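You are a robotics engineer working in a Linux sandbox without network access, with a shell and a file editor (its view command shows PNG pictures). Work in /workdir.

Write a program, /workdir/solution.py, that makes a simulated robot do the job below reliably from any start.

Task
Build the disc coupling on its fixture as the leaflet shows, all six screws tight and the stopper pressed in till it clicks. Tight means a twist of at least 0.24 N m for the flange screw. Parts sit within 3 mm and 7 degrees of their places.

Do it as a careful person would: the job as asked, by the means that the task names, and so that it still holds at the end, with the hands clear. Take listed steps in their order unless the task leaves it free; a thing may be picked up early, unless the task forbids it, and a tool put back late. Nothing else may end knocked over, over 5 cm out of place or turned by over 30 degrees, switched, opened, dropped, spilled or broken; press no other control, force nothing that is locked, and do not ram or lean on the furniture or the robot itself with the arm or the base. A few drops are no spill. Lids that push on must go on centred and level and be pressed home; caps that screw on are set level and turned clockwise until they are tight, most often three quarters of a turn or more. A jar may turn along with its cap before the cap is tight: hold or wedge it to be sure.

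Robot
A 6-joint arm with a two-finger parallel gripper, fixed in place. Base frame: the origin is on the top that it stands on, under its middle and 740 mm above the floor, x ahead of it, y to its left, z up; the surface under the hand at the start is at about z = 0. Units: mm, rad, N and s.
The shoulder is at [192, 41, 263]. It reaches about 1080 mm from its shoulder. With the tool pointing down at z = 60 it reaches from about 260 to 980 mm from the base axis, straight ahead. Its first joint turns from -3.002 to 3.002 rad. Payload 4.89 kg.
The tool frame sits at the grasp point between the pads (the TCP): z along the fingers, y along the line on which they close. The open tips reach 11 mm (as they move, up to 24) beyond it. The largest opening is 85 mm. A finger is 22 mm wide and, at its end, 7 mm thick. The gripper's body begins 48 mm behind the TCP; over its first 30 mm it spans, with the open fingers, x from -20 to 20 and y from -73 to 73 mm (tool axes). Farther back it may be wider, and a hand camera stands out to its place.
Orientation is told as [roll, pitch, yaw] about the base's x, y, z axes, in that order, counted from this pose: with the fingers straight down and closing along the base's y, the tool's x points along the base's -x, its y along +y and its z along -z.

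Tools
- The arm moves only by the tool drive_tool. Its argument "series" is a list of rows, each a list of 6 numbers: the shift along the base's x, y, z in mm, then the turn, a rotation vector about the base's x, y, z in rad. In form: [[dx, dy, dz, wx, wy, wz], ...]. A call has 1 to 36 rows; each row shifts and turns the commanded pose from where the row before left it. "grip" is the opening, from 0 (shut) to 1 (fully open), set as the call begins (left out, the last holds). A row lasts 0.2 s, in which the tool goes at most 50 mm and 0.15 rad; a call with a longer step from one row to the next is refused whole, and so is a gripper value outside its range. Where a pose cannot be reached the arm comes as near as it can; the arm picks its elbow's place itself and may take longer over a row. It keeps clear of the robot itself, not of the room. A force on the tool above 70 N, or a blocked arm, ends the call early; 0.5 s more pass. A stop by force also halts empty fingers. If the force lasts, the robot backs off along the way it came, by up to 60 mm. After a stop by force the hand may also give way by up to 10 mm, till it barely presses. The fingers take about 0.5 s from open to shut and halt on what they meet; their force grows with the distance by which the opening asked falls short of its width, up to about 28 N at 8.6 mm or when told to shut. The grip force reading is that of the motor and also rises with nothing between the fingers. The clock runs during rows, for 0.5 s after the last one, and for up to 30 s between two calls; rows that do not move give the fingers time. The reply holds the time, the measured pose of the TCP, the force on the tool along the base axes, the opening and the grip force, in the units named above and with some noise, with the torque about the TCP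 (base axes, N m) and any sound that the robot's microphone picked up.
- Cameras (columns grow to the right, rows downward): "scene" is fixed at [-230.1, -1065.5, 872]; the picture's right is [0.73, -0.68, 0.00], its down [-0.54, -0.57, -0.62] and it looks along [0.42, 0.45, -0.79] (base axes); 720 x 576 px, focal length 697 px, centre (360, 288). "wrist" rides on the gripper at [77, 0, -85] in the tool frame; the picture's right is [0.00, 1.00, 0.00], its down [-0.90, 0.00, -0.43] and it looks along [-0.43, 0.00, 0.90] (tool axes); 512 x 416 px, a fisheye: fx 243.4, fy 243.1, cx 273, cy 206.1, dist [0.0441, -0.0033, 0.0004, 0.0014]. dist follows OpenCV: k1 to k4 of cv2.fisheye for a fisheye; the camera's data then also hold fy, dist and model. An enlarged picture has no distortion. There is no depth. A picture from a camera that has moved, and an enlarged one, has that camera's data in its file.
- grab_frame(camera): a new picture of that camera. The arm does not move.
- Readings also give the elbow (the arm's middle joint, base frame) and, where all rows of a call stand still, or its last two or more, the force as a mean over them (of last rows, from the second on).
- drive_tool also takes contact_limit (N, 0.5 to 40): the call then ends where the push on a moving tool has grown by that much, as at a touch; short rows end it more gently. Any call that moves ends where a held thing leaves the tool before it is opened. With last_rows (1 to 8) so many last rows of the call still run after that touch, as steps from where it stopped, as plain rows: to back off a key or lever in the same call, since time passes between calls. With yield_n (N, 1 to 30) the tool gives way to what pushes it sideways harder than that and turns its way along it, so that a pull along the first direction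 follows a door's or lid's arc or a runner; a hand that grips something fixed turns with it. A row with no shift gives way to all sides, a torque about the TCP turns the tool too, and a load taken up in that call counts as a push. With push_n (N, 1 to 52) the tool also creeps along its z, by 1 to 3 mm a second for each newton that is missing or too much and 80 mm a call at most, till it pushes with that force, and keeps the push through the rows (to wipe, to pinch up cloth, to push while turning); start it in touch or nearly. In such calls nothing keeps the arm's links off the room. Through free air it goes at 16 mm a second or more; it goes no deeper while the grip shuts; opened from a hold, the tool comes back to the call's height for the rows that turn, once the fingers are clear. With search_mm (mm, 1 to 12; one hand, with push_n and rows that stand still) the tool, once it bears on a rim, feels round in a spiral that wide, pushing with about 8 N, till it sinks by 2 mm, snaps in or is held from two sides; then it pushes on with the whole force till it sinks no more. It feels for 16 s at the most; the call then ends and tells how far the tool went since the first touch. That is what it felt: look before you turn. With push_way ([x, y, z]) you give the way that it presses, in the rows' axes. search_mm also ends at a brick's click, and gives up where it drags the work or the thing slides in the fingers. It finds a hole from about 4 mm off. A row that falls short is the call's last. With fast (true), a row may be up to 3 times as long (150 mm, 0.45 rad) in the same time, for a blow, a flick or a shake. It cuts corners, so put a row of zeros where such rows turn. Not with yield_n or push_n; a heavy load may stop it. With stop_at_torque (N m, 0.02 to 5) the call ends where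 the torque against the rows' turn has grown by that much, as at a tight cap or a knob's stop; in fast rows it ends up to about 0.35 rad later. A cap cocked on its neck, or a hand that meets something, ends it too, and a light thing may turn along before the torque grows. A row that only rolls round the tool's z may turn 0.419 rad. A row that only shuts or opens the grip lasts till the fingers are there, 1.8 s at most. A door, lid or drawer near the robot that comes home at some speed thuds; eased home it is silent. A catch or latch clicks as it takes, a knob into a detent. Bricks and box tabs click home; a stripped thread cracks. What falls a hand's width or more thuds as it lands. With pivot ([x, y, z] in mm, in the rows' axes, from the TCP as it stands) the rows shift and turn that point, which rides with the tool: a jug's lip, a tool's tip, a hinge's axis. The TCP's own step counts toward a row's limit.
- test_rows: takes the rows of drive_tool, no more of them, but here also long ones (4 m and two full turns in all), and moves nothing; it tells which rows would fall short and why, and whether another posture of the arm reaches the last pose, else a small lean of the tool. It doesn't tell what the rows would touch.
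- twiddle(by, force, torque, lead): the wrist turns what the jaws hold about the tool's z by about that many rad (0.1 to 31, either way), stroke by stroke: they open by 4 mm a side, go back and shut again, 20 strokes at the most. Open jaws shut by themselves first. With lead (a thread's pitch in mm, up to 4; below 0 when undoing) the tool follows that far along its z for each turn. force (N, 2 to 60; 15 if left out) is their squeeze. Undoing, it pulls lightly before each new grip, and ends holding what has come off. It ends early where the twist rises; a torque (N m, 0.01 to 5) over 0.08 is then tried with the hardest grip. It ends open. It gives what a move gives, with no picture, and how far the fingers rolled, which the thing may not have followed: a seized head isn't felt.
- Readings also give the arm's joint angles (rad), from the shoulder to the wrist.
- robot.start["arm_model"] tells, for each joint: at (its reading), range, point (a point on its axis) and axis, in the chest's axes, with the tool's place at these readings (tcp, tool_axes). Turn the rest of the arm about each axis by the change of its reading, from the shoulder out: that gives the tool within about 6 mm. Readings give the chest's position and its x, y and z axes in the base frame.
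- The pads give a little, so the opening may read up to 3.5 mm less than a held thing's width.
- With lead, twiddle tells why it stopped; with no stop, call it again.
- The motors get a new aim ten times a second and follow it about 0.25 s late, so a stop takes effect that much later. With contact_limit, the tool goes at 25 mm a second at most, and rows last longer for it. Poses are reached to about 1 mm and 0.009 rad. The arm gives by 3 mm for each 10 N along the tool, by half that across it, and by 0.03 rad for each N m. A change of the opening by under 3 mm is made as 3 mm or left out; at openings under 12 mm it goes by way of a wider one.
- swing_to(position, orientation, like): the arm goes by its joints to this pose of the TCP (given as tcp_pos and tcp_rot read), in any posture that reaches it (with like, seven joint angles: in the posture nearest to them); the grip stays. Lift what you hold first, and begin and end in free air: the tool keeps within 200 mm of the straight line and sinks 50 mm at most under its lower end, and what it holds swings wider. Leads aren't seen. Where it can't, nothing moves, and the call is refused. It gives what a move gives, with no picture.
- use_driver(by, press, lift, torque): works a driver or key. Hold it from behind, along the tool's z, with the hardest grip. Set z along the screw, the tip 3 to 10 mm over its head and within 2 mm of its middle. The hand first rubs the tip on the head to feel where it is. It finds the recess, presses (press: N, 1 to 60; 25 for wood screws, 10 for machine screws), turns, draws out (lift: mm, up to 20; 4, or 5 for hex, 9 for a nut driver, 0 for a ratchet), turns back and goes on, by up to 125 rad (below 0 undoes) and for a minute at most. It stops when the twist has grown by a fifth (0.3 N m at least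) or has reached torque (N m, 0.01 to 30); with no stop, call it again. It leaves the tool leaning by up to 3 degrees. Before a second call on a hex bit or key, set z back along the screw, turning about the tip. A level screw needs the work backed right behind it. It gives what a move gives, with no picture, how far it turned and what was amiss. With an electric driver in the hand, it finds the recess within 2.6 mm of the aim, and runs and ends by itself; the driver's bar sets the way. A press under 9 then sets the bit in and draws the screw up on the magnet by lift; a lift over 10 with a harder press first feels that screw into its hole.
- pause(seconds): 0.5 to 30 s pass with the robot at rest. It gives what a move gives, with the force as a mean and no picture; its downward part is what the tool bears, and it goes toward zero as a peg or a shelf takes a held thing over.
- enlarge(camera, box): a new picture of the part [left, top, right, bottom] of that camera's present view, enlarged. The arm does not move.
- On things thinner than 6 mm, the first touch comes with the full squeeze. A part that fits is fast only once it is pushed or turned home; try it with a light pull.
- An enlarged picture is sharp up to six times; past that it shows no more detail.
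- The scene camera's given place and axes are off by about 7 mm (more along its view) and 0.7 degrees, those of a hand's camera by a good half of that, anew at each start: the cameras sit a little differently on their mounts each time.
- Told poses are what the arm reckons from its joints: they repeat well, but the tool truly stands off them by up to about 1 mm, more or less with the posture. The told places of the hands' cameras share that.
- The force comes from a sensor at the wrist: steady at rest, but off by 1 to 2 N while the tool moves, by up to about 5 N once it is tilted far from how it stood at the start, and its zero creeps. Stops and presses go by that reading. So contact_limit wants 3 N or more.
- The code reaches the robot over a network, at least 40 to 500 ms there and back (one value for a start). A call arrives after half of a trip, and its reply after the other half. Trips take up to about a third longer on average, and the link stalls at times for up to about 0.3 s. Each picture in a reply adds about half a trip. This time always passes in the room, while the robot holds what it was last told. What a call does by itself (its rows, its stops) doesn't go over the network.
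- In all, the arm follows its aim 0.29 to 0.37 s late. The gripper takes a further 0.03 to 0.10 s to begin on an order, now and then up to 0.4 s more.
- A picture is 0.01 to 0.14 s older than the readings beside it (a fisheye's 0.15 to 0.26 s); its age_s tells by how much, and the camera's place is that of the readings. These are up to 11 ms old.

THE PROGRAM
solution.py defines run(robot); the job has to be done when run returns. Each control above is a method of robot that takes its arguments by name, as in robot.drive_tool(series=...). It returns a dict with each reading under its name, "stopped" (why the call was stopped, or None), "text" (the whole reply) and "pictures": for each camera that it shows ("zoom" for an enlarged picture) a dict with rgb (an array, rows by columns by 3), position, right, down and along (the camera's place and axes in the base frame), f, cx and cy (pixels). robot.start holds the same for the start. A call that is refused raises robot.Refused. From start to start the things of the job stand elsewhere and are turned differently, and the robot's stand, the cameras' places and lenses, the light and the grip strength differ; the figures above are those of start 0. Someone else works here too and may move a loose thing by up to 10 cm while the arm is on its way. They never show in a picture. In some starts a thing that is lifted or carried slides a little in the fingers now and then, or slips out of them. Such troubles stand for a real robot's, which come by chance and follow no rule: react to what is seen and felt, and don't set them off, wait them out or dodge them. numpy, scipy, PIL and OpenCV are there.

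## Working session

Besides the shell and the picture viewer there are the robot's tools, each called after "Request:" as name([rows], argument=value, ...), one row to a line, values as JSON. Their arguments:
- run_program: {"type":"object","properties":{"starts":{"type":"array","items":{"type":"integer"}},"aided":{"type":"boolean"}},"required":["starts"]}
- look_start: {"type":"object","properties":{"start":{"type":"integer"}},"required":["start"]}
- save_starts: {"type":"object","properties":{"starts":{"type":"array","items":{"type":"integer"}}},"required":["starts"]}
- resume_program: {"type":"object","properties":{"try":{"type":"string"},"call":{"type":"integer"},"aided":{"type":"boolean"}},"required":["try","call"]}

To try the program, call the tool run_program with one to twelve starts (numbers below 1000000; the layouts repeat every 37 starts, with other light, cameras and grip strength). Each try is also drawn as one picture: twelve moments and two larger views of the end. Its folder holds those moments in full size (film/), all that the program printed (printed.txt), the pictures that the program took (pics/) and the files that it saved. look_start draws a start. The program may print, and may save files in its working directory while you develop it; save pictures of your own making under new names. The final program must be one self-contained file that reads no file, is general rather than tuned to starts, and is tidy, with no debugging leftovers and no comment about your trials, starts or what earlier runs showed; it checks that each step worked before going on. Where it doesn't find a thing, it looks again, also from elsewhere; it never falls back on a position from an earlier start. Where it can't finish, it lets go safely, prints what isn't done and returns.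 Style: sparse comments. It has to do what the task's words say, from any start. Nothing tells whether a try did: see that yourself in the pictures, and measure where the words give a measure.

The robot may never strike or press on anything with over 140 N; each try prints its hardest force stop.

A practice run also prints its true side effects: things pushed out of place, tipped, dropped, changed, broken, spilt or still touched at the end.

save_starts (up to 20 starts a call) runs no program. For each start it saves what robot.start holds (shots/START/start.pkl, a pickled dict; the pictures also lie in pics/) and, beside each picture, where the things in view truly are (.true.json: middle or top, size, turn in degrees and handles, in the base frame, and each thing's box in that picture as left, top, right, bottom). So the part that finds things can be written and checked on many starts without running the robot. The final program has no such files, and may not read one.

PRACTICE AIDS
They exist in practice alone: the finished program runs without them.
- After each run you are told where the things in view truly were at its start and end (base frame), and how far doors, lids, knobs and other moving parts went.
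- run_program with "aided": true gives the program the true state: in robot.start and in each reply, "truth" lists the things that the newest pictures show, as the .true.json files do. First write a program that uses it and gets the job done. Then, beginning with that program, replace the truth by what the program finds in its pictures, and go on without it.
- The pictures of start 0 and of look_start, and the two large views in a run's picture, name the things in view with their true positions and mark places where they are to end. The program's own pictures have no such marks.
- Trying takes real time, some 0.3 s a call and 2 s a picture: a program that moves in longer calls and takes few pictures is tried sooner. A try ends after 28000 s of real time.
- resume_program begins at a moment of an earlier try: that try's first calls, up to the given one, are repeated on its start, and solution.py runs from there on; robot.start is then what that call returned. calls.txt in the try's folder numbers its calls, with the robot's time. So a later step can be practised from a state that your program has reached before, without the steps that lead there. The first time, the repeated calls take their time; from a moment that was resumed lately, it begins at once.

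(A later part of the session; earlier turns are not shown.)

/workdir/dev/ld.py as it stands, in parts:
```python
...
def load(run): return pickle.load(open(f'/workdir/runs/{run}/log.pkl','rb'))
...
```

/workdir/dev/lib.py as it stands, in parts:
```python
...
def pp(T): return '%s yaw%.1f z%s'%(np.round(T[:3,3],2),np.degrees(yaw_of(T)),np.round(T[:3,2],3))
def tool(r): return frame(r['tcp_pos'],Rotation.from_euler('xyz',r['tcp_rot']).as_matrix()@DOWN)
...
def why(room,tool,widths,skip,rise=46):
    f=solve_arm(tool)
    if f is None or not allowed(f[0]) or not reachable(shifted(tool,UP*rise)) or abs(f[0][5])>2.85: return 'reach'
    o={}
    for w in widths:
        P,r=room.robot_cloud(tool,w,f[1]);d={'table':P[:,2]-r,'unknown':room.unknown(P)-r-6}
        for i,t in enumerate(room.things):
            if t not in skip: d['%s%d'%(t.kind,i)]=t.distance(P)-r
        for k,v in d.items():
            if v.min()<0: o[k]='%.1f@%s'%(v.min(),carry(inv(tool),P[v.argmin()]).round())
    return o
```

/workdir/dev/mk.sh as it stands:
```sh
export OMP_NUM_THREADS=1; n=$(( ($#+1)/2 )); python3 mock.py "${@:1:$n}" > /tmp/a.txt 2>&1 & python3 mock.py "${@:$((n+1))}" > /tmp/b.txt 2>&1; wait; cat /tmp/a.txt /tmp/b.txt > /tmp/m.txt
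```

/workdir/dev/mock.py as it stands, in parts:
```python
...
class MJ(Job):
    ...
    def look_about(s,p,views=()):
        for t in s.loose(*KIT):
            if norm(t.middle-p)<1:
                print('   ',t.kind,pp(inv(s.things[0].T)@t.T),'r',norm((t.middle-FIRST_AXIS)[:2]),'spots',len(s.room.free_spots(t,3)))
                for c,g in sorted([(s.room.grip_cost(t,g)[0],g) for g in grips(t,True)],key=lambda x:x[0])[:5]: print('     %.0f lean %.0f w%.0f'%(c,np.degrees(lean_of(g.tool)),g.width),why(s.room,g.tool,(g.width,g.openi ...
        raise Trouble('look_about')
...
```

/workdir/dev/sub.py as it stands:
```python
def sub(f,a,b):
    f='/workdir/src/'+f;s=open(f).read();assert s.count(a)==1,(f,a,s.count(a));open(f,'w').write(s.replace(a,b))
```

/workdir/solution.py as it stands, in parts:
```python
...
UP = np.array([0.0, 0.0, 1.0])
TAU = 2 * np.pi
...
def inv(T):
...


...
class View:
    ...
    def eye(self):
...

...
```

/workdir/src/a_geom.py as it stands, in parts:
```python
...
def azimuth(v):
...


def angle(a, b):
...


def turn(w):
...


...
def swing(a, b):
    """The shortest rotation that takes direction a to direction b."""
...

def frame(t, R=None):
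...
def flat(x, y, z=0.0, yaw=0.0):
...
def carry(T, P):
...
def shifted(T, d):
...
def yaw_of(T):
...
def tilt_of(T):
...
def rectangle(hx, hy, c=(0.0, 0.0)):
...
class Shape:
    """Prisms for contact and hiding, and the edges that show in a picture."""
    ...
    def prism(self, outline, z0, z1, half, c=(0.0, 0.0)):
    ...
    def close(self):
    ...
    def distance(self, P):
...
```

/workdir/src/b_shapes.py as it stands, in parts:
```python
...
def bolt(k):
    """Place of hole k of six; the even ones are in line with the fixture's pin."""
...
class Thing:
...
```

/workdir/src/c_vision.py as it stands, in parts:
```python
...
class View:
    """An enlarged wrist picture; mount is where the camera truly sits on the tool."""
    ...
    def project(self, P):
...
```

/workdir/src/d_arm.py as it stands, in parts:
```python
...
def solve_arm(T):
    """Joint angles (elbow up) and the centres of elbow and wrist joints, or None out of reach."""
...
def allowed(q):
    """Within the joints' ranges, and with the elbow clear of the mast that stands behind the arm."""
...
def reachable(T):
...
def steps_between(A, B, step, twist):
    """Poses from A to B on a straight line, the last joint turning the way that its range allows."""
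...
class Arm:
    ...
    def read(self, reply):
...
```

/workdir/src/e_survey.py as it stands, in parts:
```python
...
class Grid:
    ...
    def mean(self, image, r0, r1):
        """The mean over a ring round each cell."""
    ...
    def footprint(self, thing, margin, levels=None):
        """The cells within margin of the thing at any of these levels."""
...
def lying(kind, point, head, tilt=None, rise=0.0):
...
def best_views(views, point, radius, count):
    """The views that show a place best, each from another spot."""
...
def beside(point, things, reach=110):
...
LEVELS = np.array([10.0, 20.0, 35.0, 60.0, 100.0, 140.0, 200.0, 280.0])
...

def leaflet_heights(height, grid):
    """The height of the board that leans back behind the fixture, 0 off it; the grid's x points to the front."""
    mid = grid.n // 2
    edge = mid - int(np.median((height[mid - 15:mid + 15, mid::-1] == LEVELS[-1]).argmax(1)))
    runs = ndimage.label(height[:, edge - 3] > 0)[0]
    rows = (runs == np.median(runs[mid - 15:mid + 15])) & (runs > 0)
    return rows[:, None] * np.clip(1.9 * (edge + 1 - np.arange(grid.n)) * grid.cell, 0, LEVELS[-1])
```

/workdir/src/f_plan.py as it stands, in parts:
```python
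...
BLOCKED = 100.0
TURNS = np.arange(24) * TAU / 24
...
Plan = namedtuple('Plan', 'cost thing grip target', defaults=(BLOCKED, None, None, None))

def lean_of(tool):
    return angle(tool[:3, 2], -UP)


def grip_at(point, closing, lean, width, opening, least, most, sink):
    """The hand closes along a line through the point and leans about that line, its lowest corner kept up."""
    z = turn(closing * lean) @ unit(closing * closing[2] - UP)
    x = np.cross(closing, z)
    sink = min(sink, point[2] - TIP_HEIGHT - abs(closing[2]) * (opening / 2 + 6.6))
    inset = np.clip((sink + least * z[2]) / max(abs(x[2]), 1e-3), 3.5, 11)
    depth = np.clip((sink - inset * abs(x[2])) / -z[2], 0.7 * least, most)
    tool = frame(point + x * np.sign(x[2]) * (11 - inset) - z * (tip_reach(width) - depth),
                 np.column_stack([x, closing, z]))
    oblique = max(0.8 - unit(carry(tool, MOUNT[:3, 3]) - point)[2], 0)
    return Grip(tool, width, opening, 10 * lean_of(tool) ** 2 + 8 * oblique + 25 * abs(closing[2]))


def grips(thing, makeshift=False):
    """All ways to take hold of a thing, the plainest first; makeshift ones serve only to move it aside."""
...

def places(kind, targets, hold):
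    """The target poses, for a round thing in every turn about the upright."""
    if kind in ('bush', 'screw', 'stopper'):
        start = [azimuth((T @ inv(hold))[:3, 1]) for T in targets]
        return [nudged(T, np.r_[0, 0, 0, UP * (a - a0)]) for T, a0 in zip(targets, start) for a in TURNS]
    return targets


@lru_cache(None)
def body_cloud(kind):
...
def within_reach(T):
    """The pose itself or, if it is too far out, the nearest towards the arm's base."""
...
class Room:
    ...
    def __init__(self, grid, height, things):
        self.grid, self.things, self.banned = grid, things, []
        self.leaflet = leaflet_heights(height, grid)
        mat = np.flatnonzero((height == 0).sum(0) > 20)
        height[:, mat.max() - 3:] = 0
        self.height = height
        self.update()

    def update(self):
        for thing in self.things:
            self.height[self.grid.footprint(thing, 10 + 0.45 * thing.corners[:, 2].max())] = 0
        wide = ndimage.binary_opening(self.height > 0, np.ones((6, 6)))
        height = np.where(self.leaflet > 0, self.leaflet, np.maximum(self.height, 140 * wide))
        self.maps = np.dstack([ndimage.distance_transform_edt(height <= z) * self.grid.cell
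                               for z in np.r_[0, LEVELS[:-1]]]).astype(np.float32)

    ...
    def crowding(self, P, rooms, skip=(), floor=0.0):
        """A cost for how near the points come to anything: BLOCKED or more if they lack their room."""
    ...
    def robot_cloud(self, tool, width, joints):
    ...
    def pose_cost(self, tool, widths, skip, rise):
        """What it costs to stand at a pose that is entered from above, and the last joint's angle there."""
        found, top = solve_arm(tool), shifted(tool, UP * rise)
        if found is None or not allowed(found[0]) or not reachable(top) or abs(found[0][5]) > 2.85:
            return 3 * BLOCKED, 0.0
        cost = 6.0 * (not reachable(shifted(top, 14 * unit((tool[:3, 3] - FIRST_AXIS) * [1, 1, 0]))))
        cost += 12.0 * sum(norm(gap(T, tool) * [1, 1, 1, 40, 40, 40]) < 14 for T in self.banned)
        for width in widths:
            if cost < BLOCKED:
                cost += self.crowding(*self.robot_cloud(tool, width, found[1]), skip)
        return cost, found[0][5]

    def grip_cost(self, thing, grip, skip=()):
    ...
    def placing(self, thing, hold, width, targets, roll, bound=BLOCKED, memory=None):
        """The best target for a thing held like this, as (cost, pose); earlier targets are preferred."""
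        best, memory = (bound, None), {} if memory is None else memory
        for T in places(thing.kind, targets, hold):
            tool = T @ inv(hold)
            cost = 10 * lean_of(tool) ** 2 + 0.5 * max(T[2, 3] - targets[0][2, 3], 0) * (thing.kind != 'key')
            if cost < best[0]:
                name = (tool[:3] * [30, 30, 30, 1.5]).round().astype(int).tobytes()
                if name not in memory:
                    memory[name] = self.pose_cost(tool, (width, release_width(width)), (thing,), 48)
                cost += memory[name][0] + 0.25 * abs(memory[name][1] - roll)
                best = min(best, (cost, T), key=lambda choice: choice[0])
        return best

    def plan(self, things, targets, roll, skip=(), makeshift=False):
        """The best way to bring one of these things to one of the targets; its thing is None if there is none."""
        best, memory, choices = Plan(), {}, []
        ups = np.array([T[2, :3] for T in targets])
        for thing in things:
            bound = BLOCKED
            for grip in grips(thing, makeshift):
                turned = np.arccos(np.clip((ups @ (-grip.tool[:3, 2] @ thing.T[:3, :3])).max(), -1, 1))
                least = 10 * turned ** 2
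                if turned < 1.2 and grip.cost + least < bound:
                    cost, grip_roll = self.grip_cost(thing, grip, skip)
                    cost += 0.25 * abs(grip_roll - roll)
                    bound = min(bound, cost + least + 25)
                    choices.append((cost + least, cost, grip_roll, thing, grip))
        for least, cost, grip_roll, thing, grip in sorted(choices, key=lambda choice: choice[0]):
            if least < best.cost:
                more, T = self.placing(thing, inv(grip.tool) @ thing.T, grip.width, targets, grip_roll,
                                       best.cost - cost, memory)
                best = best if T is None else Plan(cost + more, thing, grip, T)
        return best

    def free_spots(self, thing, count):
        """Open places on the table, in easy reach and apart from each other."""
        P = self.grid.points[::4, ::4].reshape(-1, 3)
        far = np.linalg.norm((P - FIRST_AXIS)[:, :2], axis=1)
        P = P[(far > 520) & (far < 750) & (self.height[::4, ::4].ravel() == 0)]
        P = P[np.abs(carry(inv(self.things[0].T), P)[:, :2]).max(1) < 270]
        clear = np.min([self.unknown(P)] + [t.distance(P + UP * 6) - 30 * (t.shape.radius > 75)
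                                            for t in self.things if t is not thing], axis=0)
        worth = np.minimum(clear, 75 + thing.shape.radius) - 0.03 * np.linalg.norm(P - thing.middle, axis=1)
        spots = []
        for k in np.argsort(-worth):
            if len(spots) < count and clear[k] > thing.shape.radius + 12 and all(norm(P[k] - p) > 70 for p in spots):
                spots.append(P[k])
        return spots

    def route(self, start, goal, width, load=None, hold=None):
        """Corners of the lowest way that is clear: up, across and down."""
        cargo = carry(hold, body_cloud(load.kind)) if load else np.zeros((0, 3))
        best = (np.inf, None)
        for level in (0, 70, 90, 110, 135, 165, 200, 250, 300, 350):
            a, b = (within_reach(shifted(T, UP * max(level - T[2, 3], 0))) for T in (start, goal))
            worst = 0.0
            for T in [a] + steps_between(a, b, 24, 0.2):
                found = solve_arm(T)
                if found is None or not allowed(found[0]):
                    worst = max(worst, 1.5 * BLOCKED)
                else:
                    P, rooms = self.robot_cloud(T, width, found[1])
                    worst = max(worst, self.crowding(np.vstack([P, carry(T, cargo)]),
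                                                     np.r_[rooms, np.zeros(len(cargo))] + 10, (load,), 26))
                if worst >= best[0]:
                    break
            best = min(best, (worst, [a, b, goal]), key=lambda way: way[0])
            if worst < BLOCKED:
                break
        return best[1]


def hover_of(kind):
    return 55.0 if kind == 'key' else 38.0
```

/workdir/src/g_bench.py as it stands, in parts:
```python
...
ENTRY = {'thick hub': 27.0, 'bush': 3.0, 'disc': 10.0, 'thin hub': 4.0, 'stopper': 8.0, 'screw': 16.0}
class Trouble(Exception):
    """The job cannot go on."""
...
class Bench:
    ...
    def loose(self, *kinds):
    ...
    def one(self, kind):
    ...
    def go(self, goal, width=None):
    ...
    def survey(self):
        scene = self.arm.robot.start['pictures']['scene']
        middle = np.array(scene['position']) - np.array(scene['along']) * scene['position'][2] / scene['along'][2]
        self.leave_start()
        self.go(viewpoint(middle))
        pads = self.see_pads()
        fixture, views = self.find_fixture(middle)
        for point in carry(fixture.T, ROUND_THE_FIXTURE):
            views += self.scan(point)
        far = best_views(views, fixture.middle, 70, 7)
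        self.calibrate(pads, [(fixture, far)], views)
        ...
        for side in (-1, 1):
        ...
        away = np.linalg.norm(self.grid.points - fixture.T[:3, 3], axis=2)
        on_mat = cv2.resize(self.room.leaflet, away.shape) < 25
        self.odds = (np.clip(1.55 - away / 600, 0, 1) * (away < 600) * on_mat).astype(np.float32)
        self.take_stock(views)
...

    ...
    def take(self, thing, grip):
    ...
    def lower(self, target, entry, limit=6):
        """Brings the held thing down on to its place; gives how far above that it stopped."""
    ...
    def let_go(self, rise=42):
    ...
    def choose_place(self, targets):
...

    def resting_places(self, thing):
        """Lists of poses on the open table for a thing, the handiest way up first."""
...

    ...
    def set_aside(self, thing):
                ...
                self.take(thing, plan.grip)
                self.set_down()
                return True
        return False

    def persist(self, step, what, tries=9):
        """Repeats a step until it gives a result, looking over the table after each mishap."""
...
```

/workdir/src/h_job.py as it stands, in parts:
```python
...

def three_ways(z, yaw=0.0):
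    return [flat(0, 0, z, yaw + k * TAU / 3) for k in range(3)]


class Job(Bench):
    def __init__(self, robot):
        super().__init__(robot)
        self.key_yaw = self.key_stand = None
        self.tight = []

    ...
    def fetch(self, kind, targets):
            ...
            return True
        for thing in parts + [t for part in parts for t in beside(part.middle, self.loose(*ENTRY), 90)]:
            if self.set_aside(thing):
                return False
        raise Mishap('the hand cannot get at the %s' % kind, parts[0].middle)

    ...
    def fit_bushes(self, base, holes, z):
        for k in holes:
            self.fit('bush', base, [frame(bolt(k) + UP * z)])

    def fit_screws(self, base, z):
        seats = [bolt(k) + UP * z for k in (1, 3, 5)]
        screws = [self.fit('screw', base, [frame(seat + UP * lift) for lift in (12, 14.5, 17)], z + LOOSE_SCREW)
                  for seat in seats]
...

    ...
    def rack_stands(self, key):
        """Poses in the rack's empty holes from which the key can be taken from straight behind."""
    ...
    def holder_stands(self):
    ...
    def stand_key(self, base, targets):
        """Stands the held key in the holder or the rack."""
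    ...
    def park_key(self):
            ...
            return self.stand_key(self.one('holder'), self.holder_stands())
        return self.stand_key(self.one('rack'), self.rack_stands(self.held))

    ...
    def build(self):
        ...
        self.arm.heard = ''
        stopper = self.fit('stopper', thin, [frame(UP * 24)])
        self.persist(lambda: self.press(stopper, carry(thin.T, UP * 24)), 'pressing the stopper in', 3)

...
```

```bash
cd /workdir/dev; python3 - <<'EOF'
from sub import sub
s=open('../src/e_survey.py').read()
s=s[:s.index('def leaflet_heights')]+'''def find_leaflet(height, grid):
    """The board that leans back behind the fixture; the grid's x points to the front."""
    mid = grid.n // 2
    edge = mid - int(np.median((height[mid - 15:mid + 15, mid::-1] == LEVELS[-1]).argmax(1)))
    runs = ndimage.label(height[:, edge - 2] > 0)[0]
    rows = np.flatnonzero(runs == np.median(runs[mid - 15:mid + 15]))
    shape, half = Shape(), (np.ptp(rows) + 1) * grid.cell / 2
    shape.prism(rectangle(half, 150, (0, 150)), -70, 0, (half, 150), (0, 150))
    foot = np.array([edge + 0.5, rows.mean(), 0]) * grid.cell
    return Thing('leaflet', grid.T @ frame(foot, turn([0, -0.49, 0]) @ np.eye(3)[[2, 0, 1]]), shape.close())
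'''
open('../src/e_survey.py','w').write(s)
sub('f_plan.py','''        self.leaflet = leaflet_heights(height, grid)
        mat = np.flatnonzero((height == 0).sum(0) > 20)
        height[:, mat.max() - 3:] = 0
        self.height = height
        self.update()

    def update(self):
        for thing in self.things:
            self.height[self.grid.footprint(thing, 10 + 0.45 * thing.corners[:, 2].max())] = 0
        wide = ndimage.binary_opening(self.height > 0, np.ones((6, 6)))
        height = np.where(self.leaflet > 0, self.leaflet, np.maximum(self.height, 140 * wide))
''','''        self.leaflet = find_leaflet(height, grid)
        height[grid.footprint(self.leaflet, 20, np.arange(0, 260, 20.0))] = 0
        front = np.flatnonzero((height == 0).sum(0) > 20).max()
        height[:, front - 3:] = 0
        self.height = height
        self.update()

    def update(self):
        for thing in self.things:
            self.height[self.grid.footprint(thing, 10 + 0.45 * thing.corners[:, 2].max())] = 0
        height = np.maximum(self.height, 140 * ndimage.binary_opening(self.height > 0, np.ones((6, 6))))
''')
sub('f_plan.py','''        for thing in self.things:
            middle, reach''','''        for thing in [*self.things, self.leaflet]:
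            middle, reach''')
sub('f_plan.py',"for t in self.things if t is not thing], axis=0)","for t in [*self.things, self.leaflet] if t is not thing], axis=0)")
sub('g_bench.py',"        on_mat = cv2.resize(self.room.leaflet, away.shape) < 25\n","        on_mat = self.room.leaflet.distance(self.grid.points) > 5\n")
sub('g_bench.py',"(away < 600) * on_mat","(away < 600) * on_mat")
sub('f_plan.py','''def lean_of(tool):
    return angle(tool[:3, 2], -UP)
''','''def lean_of(tool):
    return angle(tool[:3, 2], -UP)


def lean_cost(lean):
    return 10 * lean ** 2 + 6 * lean
''')
sub('f_plan.py',"10 * lean_of(tool) ** 2 + 8 * oblique","lean_cost(lean_of(tool)) + 8 * oblique")
sub('f_plan.py',"cost = 10 * lean_of(tool) ** 2 + 0.5","cost = lean_cost(lean_of(tool)) + 0.5")
sub('f_plan.py','''                least = 10 * turned ** 2
                if turned < 1.2 and''','''                least = lean_cost(turned)
                if turned < (1.2 if makeshift else 0.95) and''')
s=open('../src/f_plan.py').read()
i=s.index('    def route(');j=s.index('def hover_of')
s=s[:i]+'''    def way_cost(self, corners, width, load, hold, bound):
        cargo = carry(hold, body_cloud(load.kind)) if load else np.zeros((0, 3))
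        poses = corners[:1] + [T for a, b in zip(corners, corners[1:]) for T in steps_between(a, b, 24, 0.2)]
        worst = 0.0
        for T in poses:
            found = solve_arm(T)
            if found is None or not allowed(found[0]):
                worst = max(worst, 1.5 * BLOCKED)
            if found is not None:
                P, rooms = self.robot_cloud(T, width, found[1])
                worst = max(worst, self.crowding(np.vstack([P, carry(T, cargo)]),
                                                 np.r_[rooms, np.zeros(len(cargo))] + 10, (load,), 26))
            if worst >= bound:
                break
        return worst

    def route(self, start, goal, width, load=None, hold=None):
        """Corners of the lowest way that is clear: up, across and down, perhaps by way of an upright pose."""
        best = (np.inf, None)
        for level, detour in [(z, 0) for z in (0, 70, 90, 110, 135, 165, 200)] + \\
                [(z, k) for z in (135, 200, 260, 340) for k in (0, 1, 2, 3)]:
            a, b = (within_reach(shifted(T, UP * max(level - T[2, 3], 0))) for T in (start, goal))
            middle = 0.3 * (a[:3, 3] + b[:3, 3]) + 0.4 * (self.things[0].middle * [1, 1, 0] + UP * max(level, a[2, 3]))
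            righted = [within_reach(frame(middle, swing(T[:3, 2], -UP) @ T[:3, :3])) for T in (a, b)]
            corners = [a, *([], righted[:1], righted[1:], righted)[detour], b]
            best = min(best, (self.way_cost(corners, width, load, hold, best[0]), corners), key=lambda way: way[0])
            if best[0] < BLOCKED:
                break
        return best[1] + [goal]


'''+s[j:]
open('../src/f_plan.py','w').write(s)
s=open('mock.py').read()
s=s.replace("for g in grips(t,True)],key=lambda x:x[0])[:5]:","for g in grips(t,True) if why(s.room,g.tool,(),())!='reach'],key=lambda x:x[0])[:7]:")
open('mock.py','w').write(s)
s=open('lib.py').read()
s=s.replace("enumerate(room.things)","enumerate(room.things+[room.leaflet])")
open('lib.py','w').write(s)
EOF
cat > flt.sh <<'EOF'
grep -vE "take (bush|thick|thin|disc|stopper).* lean(0|10|19|29) .*lean(0|10|19|20|29)$|take screw r[0-9]+ tilt78 .* z(59|6[0-5]|7[78]|8[0-3]) |take key" /tmp/m.txt | cut -c1-220
EOF
bash mk.sh 7 12 13 15 16 23 27 28 29 30; bash flt.sh
```

```text
START 7
  take bush r1033 tilt0 lean39 w19 c9 -> z43 lean39
  take screw r577 tilt78 lean0 w18 c0 -> z9 lean0
  take screw r590 tilt78 lean0 w18 c0 -> z9 lean0
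  take screw r590 tilt78 lean0 w18 c0 -> z9 lean0
  take screw r590 tilt78 lean0 w18 c0 -> z9 lean0
  take screw r590 tilt78 lean0 w18 c0 -> z9 lean0
  take screw r590 tilt78 lean0 w18 c0 -> z9 lean0
  take screw r590 tilt78 lean0 w18 c0 -> z9 lean0
  take screw r590 tilt78 lean0 w18 c0 -> z9 lean0
  take screw r590 tilt78 lean0 w18 c0 -> z9 lean0
  take screw r590 tilt78 lean0 w18 c0 -> z9 lean0
  take screw r590 tilt78 lean0 w18 c0 -> z9 lean0
  take screw r590 tilt78 lean0 w18 c0 -> z9 lean0
TROUBLE 7 fitting a screw failed
START 12
  take screw r713 tilt110 lean26 w8 c22 -> z9 lean6
  take screw r694 tilt78 lean58 w18 c17   UNREACH [ 124.4 -672.2  165. ] yaw-40.3 z[ 0.649 -0.549 -0.526] go insert
   UNREACH [ 124.4 -672.2  165. ] yaw-40.3 z[ 0.649 -0.549 -0.526] go insert
   UNREACH [ 131.2 -668.2  165. ] yaw-28.4 z[ 0.61  -0.547 -0.573] go insert
 -> z77 lean20
  take screw r767 tilt78 lean26 w18 c7   UNREACH [ 158.5 -644.4  165. ] yaw164.9 z[ 0.762 -0.204 -0.615] go insert
   UNREACH [ 158.5 -644.4  165. ] yaw164.9 z[ 0.762 -0.204 -0.615] go insert
 -> z82 lean52
  take screw r922 tilt78 lean6 w18 c4   UNREACH [ 158.5 -644.4  165. ] yaw164.9 z[ 0.762 -0.204 -0.615] go take
   UNREACH [ 158.5 -644.4  165. ] yaw164.9 z[ 0.762 -0.204 -0.615] go take
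 -> z9 lean6
DONE 12 robot 530 s cpu 30
START 13
  take screw r505 tilt99 lean0 w18 c0 -> z11 lean7
  take screw r590 tilt78 lean26 w18 c7   UNREACH [  44.5 -567.9   81.1] yaw64.1 z[ 0.046 -0.343 -0.938] go insert
   UNREACH [  59.4 -566.5   84.7] yaw59.6 z[ 0.125 -0.3   -0.946] go insert
   UNREACH [  74.3 -565.2   88.3] yaw55.5 z[ 0.204 -0.254 -0.946] go insert
   UNREACH [  89.2 -563.9   91.9] yaw51.9 z[ 0.28  -0.206 -0.938] go insert
   UNREACH [ 104.  -562.6   95.5] yaw48.5 z[ 0.354 -0.156 -0.922] go insert
   UNREACH [ 118.9 -561.2   99.1] yaw45.2 z[ 0.426 -0.105 -0.899] go insert
   UNREACH [ 133.8 -559.9  102.7] yaw41.9 z[ 0.493 -0.053 -0.868] go insert
   UNREACH [ 148.7 -558.6  106.4] yaw38.3 z[ 0.557 -0.001 -0.83 ] go insert
 -> z82 lean52
fitting a screw: the hand cannot get at the screw
    screw [-41.69 120.88   8.68] yaw58.1 z[0.516 0.831 0.21 ] r 706.0836034531078 spots 3
     152 lean 46 w18 {'rack1': '-7.2@[-8. 30. 14.]'}
     152 lean 52 w18 {'rack1': '-7.0@[-8. 30. 14.]'}
     159 lean 52 w18 {'rack1': '-5.0@[-3. 25. 15.]'}
     159 lean 46 w18 {'rack1': '-5.5@[ 7. 19. 24.]'}
     160 lean 45 w18 {'rack1': '-8.6@[ 7. 23. 23.]'}
     161 lean 39 w18 {'rack1': '-8.7@[ 7. 23. 23.]'}
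     164 lean 39 w18 {'rack1': '-8.0@[ 4. 23. 23.]'}
TROUBLE 13 look_about
START 15
  take screw r849 tilt78 lean19 w8 c13 -> z11 lean6
  take screw r826 tilt78 lean0 w18 c0 -> z9 lean0
DONE 15 robot 525 s cpu 28
START 16
  take screw r616 tilt78 lean0 w18 c0 -> z9 lean0
  take screw r516 tilt78 lean6 w18 c3 -> z9 lean6
DONE 16 robot 487 s cpu 31
START 23
  take screw r495 tilt78 lean0 w35 c14 -> z9 lean0
  take screw r885 tilt78 lean9 w18 c10 -> z9 lean9
DONE 23 robot 468 s cpu 30
START 27
  take screw r617 tilt78 lean0 w18 c0 -> z9 lean0
  take screw r767 tilt78 lean0 w18 c1 -> z9 lean0
  take screw r704 tilt78 lean52 w18 c14   UNREACH [  60.5 -692.2  102.3] yaw-30.1 z[ 0.68  -0.393 -0.618] go insert
   UNREACH [  60.5 -692.2  133.7] yaw-30.1 z[ 0.68  -0.393 -0.618] go insert
   UNREACH [  60.5 -692.2  165. ] yaw-30.1 z[ 0.68  -0.393 -0.618] go insert
   UNREACH [  60.5 -692.2  165. ] yaw-30.1 z[ 0.68  -0.393 -0.618] go insert
   UNREACH [  75.4 -686.6  165. ] yaw-19.9 z[ 0.631 -0.405 -0.661] go insert
   UNREACH [  90.3 -681.   165. ] yaw-11.5 z[ 0.581 -0.415 -0.7  ] go insert
   UNREACH [ 105.2 -675.4  165. ] yaw-4.6 z[ 0.528 -0.424 -0.736] go insert
   UNREACH [ 120.1 -669.7  165. ] yaw1.1 z[ 0.471 -0.43  -0.77 ] go insert
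 -> z80 lean26
putting the key back: the hand cannot get at the key
    key [-78.33 155.12   3.29] yaw60.1 z[-0.001  0.001  1.   ] r 851.519124223656 spots 3
     1 lean 0 w16 {}
     1 lean 0 w16 {}
     1 lean 10 w16 {}
     1 lean 10 w16 {}
     3 lean 10 w16 {}
     3 lean 10 w16 {}
     3 lean 19 w16 {}
TROUBLE 27 look_about
START 28
  take screw r755 tilt2 lean0 w18 c1 -> z60 lean2
  take screw r837 tilt78 lean32 w18 c8 -> z11 lean4
DONE 28 robot 503 s cpu 33
START 29
  take screw r590 tilt107 lean52 w8 c33 -> z11 lean53
  take screw r881 tilt78 lean0 w18 c0 -> z9 lean0
DONE 29 robot 514 s cpu 35
START 30
  take screw r610 tilt101 lean58 w18 c17 -> z83 lean42
  take screw r867 tilt78 lean0 w18 c0 -> z9 lean0
DONE 30 robot 500 s cpu 26
```

```bash
cd /workdir/dev; python3 - <<'EOF'
from sub import sub
s=open('../src/f_plan.py').read()
i=s.index('def places(');j=s.index('@lru_cache(None)')
s=s[:i]+s[j:]
open('../src/f_plan.py','w').write(s)
sub('f_plan.py',"for T in places(thing.kind, targets, hold):","for T in targets:")
sub('f_plan.py','''        found, top = solve_arm(tool), shifted(tool, UP * rise)
        if found is None or not allowed(found[0]) or not reachable(top) or abs(found[0][5]) > 2.85:
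            return 3 * BLOCKED, 0.0
''','''        found, top = solve_arm(tool), shifted(tool, UP * rise)
        if found is None or not allowed(found[0]) or not reachable(top) or abs(found[0][5]) > 2.85:
            return 3 * BLOCKED, 0.0
        if found[0][0] < -1.8 and not reachable(shifted(tool, UP * (rise + 60))):
            return 3 * BLOCKED, 0.0
''')
sub('f_plan.py','''    def free_spots(''','''    def handy(self, thing, poses, targets, count):
        """Those of the poses from which the thing could best go on to one of the targets."""
        was, rated = thing.T, []
        for thing.T in poses:
            rated.append((self.plan([thing], targets, 0.0).cost, thing.T))
        thing.T = was
        return [T for cost, T in sorted(rated, key=lambda r: r[0])[:count] if cost < BLOCKED]

    def free_spots(''')
s=open('../src/g_bench.py').read()
i=s.index('    def resting_places');j=s.index('    def persist')
s=s[:i]+'''    def resting_places(self, thing, onward):
        """Lists of poses on the open table, first those from which the thing can go on to an onward target."""
        spots, kind = self.room.free_spots(thing, 3), thing.kind
        up = [flat(p[0], p[1], 0, a) for p in spots for a in TURNS[::2]]
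        down = [lying(kind, T[:3, 3], yaw_of(T)) for T in up if kind in LYING]
        if kind == 'screw':
            rests = [(None, 0.5), (None, 2.5), (1.6, 3.0), (1.85, 3.5)]
            for poses in (self.room.handy(thing, down, onward, 12) if onward else [], down):
                yield [lying(kind, carry(T, UP * LYING[kind][1]), azimuth(T[:3, 2]), *rest) for rest in rests for T in poses]
        else:
            yield [shifted(T, UP * lift) for lift in (0, 1.5, 3) for T in up]
            yield [shifted(T, UP * lift) for lift in (0.5, 2.5) for T in down]

    def set_down(self, onward=(), places=None):
        """Puts the held thing down on the open table."""
        thing = self.held
        for targets in [places] if places else self.resting_places(thing, onward):
            target = self.choose_place(targets)
            if target is not None:
                self.go(shifted(target @ inv(self.hold), UP * 38))
                self.lower(target, 6, 4)
                self.let_go()
                if tilt_of(target) > 0.5:
                    thing.T = lying(thing.kind, carry(target, UP * LYING[thing.kind][1]), azimuth(target[:3, 2]))
                else:
                    thing.T = shifted(target, -UP * target[2, 3])
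                return
        if places:
            return self.set_down()
        raise Trouble('there is no place to put the %s down' % thing.kind)

    def set_aside(self, thing, onward=()):
        """Moves a loose part to the open table, if the hand can get at it."""
        if any(self.room.grip_cost(thing, grip)[0] < BLOCKED for grip in grips(thing, True)):
            for targets in self.resting_places(thing, onward):
                plan = self.room.plan([thing], targets, self.arm.roll, makeshift=True) if targets else Plan()
                if plan.thing:
                    self.take(thing, plan.grip)
                    self.set_down(places=targets)
                    return True
        return False

'''+s[j:]
open('../src/g_bench.py','w').write(s)
sub('h_job.py','''def three_ways(z, yaw=0.0):
    return [flat(0, 0, z, yaw + k * TAU / 3) for k in range(3)]
''','''def three_ways(z, yaw=0.0):
    return [flat(0, 0, z, yaw + k * TAU / 3) for k in range(3)]


def any_way(point, lifts=(0.0,)):
    return [flat(*(point + UP * lift), a) for lift in lifts for a in TURNS]
''')
sub('h_job.py',"[frame(bolt(k) + UP * z)]","any_way(bolt(k) + UP * z)")
sub('h_job.py',"[frame(seat + UP * lift) for lift in (12, 14.5, 17)]","any_way(seat, (12, 14.5, 17))")
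sub('h_job.py',"[frame(UP * 24)]","any_way(UP * 24)")
sub('h_job.py','''        for thing in parts + [t for part in parts for t in beside(part.middle, self.loose(*ENTRY), 90)]:
            if self.set_aside(thing):
                return False
''','''        around = [t for part in parts for t in beside(part.middle, self.loose(*ENTRY), 90) if t.kind != kind]
        for thing in sorted(parts + around, key=self.moved.count):
            self.moved.append(thing)
            if self.set_aside(thing, targets if thing.kind == kind else ()):
                return False
''')
sub('h_job.py',"                self.set_down()\n                return None","                self.set_down(targets if thing.kind == kind else ())\n                return None")
sub('h_job.py',"        self.key_yaw = self.key_stand = None\n        self.tight = []","        self.key_yaw, self.moved, self.tight = None, [], []")
sub('h_job.py','''        return self.stand_key(self.one('rack'), self.rack_stands(self.held))''','''        stands = self.rack_stands(self.held)
        return self.stand_key(self.one('rack'), self.room.handy(self.held, stands, self.holder_stands(), 10) or stands)''')
EOF
bash mk.sh 7 12 13 15 16 23 27 28 29 30; bash flt.sh; python3 - <<'EOF'
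from lib import *
L=load('018_start13');m,kn,H=pickle.load(open('/workdir/runs/018_start13/found2.pkl','rb'))
W=[View(p,m,85) for t,r,p in L if t.startswith('tile')];c=carry(kn[0][1],[-41.7,110,8]);v=best_views(W,c,40,1)[0];u=v.project(c).astype(int)
im=cv2.copyMakeBorder(v.rgb[...,::-1],150,150,150,150,0)[u[1]:u[1]+300,u[0]:u[0]+300];cv2.imwrite('/workdir/v/a.png',cv2.resize(im,None,fx=2,fy=2));print(pp(inv(kn[0][1])@kn[1][1]))
EOF
```

```text
START 7
  take bush r1033 tilt0 lean39 w19 c9 -> z43 lean39
  take screw r577 tilt78 lean0 w18 c0 -> z9 lean0
  take screw r922 tilt78 lean6 w18 c3 -> z9 lean6
fitting a screw: the hand cannot get at the screw
    screw [-48.73  84.65   8.69] yaw5.3 z[0.974 0.086 0.21 ] r 822.6283531928218 spots 3
     390 lean 13 w35 {'rack1': '-5.8@[-11.  25.  21.]', 'key2': '-9.1@[-49. -16. -74.]'}
     438 lean 6 w35 {'rack1': '-6.2@[-11.  25.  21.]', 'key2': '-14.7@[-36.  16. -74.]'}
     466 lean 45 w8 {'rack1': '-11.7@[-11. -15.  10.]', 'key2': '-12.0@[   0.    0. -105.]'}
     516 lean 39 w8 {'rack1': '-11.8@[ -3. -18.  15.]', 'key2': '-16.8@[   0.    0. -105.]'}
     520 lean 39 w8 {'rack1': '-11.8@[ 3. 18. 15.]', 'key2': '-16.8@[   0.    0. -105.]'}
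     532 lean 33 w18 {'rack1': '-3.0@[-11. -16.   5.]', 'key2': '-26.9@[   0.   -0. -105.]', 'fixture0': '-3.8@[-7. 23. 23.]'}
     536 lean 33 w18 {'rack1': '-3.0@[11. 16.  5.]', 'key2': '-26.9@[   0.    0. -105.]', 'fixture0': '-3.8@[  7. -23.  23.]'}
TROUBLE 7 look_about
START 12
  take screw r713 tilt110 lean26 w8 c22 -> z9 lean6
  take screw r694 tilt78 lean58 w18 c17   UNREACH [ 124.4 -672.2  165. ] yaw-40.2 z[ 0.649 -0.549 -0.526] go insert
   UNREACH [ 124.4 -672.2  165. ] yaw-40.2 z[ 0.649 -0.549 -0.526] go insert
   UNREACH [ 131.2 -668.2  165. ] yaw-28.4 z[ 0.61  -0.547 -0.574] go insert
 -> z77 lean20
  take screw r922 tilt78 lean6 w18 c4 -> z9 lean6
DONE 12 robot 533 s cpu 53
START 13
  take screw r505 tilt99 lean0 w18 c0 -> z11 lean7
fitting a screw: the hand cannot get at the screw
    screw [-41.69 120.88   8.68] yaw58.1 z[0.516 0.831 0.21 ] r 706.0836034531078 spots 3
     152 lean 46 w18 {'rack1': '-7.2@[-8. 30. 14.]'}
     152 lean 52 w18 {'rack1': '-7.0@[-8. 30. 14.]'}
     159 lean 52 w18 {'rack1': '-5.0@[-3. 25. 15.]'}
     159 lean 46 w18 {'rack1': '-5.5@[ 7. 19. 24.]'}
     160 lean 45 w18 {'rack1': '-8.6@[ 7. 23. 23.]'}
     161 lean 39 w18 {'rack1': '-8.7@[ 7. 23. 23.]'}
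     164 lean 39 w18 {'rack1': '-8.0@[ 4. 23. 23.]'}
TROUBLE 13 look_about
START 15
  take screw r849 tilt78 lean19 w8 c13 -> z11 lean6
  take screw r826 tilt78 lean0 w18 c0 -> z9 lean0
DONE 15 robot 528 s cpu 80
START 16
  take screw r616 tilt78 lean0 w18 c0 -> z9 lean0
  take screw r516 tilt78 lean6 w18 c3 -> z9 lean6
DONE 16 robot 487 s cpu 87
START 23
  take screw r495 tilt78 lean0 w35 c14 -> z9 lean0
  take screw r885 tilt78 lean9 w18 c10 -> z9 lean9
DONE 23 robot 461 s cpu 73
START 27
  take screw r617 tilt78 lean0 w18 c0 -> z9 lean0
  take screw r767 tilt78 lean0 w18 c1 -> z9 lean0
  take screw r699 tilt78 lean52 w18 c14   UNREACH [  70.5 -692.3  165. ] yaw7.9 z[ 0.732 -0.037 -0.68 ] go insert
   UNREACH [  88.3 -685.2  165. ] yaw14.1 z[ 0.672 -0.074 -0.737] go insert
 -> z80 lean26
DONE 27 robot 514 s cpu 78
START 28
  take screw r755 tilt2 lean0 w18 c1 -> z60 lean2
  take screw r837 tilt78 lean13 w18 c10 -> z9 lean13
DONE 28 robot 489 s cpu 70
START 29
  take screw r590 tilt107 lean52 w8 c33 -> z11 lean53
  take screw r881 tilt78 lean0 w18 c0 -> z9 lean0
DONE 29 robot 527 s cpu 65
START 30
  take screw r610 tilt101 lean58 w18 c17 -> z83 lean42
  take screw r867 tilt78 lean0 w18 c0 -> z9 lean0
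DONE 30 robot 497 s cpu 60
[-102.04  155.2     0.01] yaw-180.0 z[-0.    -0.001  1.   ]
```

View /workdir/v/a.png

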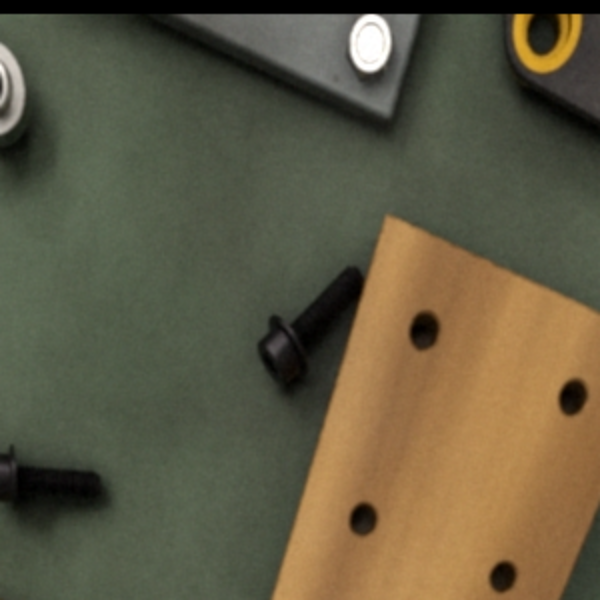

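```bash
cd /workdir; ls; ls src dev runs | head -150; wc -l src/*.py
```

```text
dev
pics
runs
shots
solution.py
src
start0
v
dev:
ba.json
ba.py
ba1.py
ba2.py
ba3.py
cal0.py
dbg.py
e1.py
e10.py
e2.py
e3.py
e4.py
e5.py
e6.py
e7.py
e8.py
e9.py
e_common.py
exp.sh
flt.sh
ld.py
lib.py
mk.sh
mock.py
mont.py
sub.py
t1.py
t10.py
t11.py
t12.py
t13.py
t14.py
t15.py
t16.py
t17.py
t18.py
t19.py
t2.py
t3.py
t4.py
t5.py
t6.py
t7.py
t8.py
t9.py
x0.py

runs:
003_start0
004_start0
005_start0
006_start0
007_start0
008_start0
009_start0
010_start0
011_start0
012_start0
013_start0
014_start0
015_start0
016_start0
017_start0
018_start12
018_start13
018_start15
018_start16
018_start20
018_start23
018_start27
018_start28
018_start29
018_start30
018_start4
018_start7

src:
a_geom.py
b_shapes.py
c_vision.py
d_arm.py
e_survey.py
f_plan.py
g_bench.py
h_job.py
  226 src/a_geom.py
  245 src/b_shapes.py
  224 src/c_vision.py
  134 src/d_arm.py
  198 src/e_survey.py
  238 src/f_plan.py
  342 src/g_bench.py
  389 src/h_job.py
 1996 total
```

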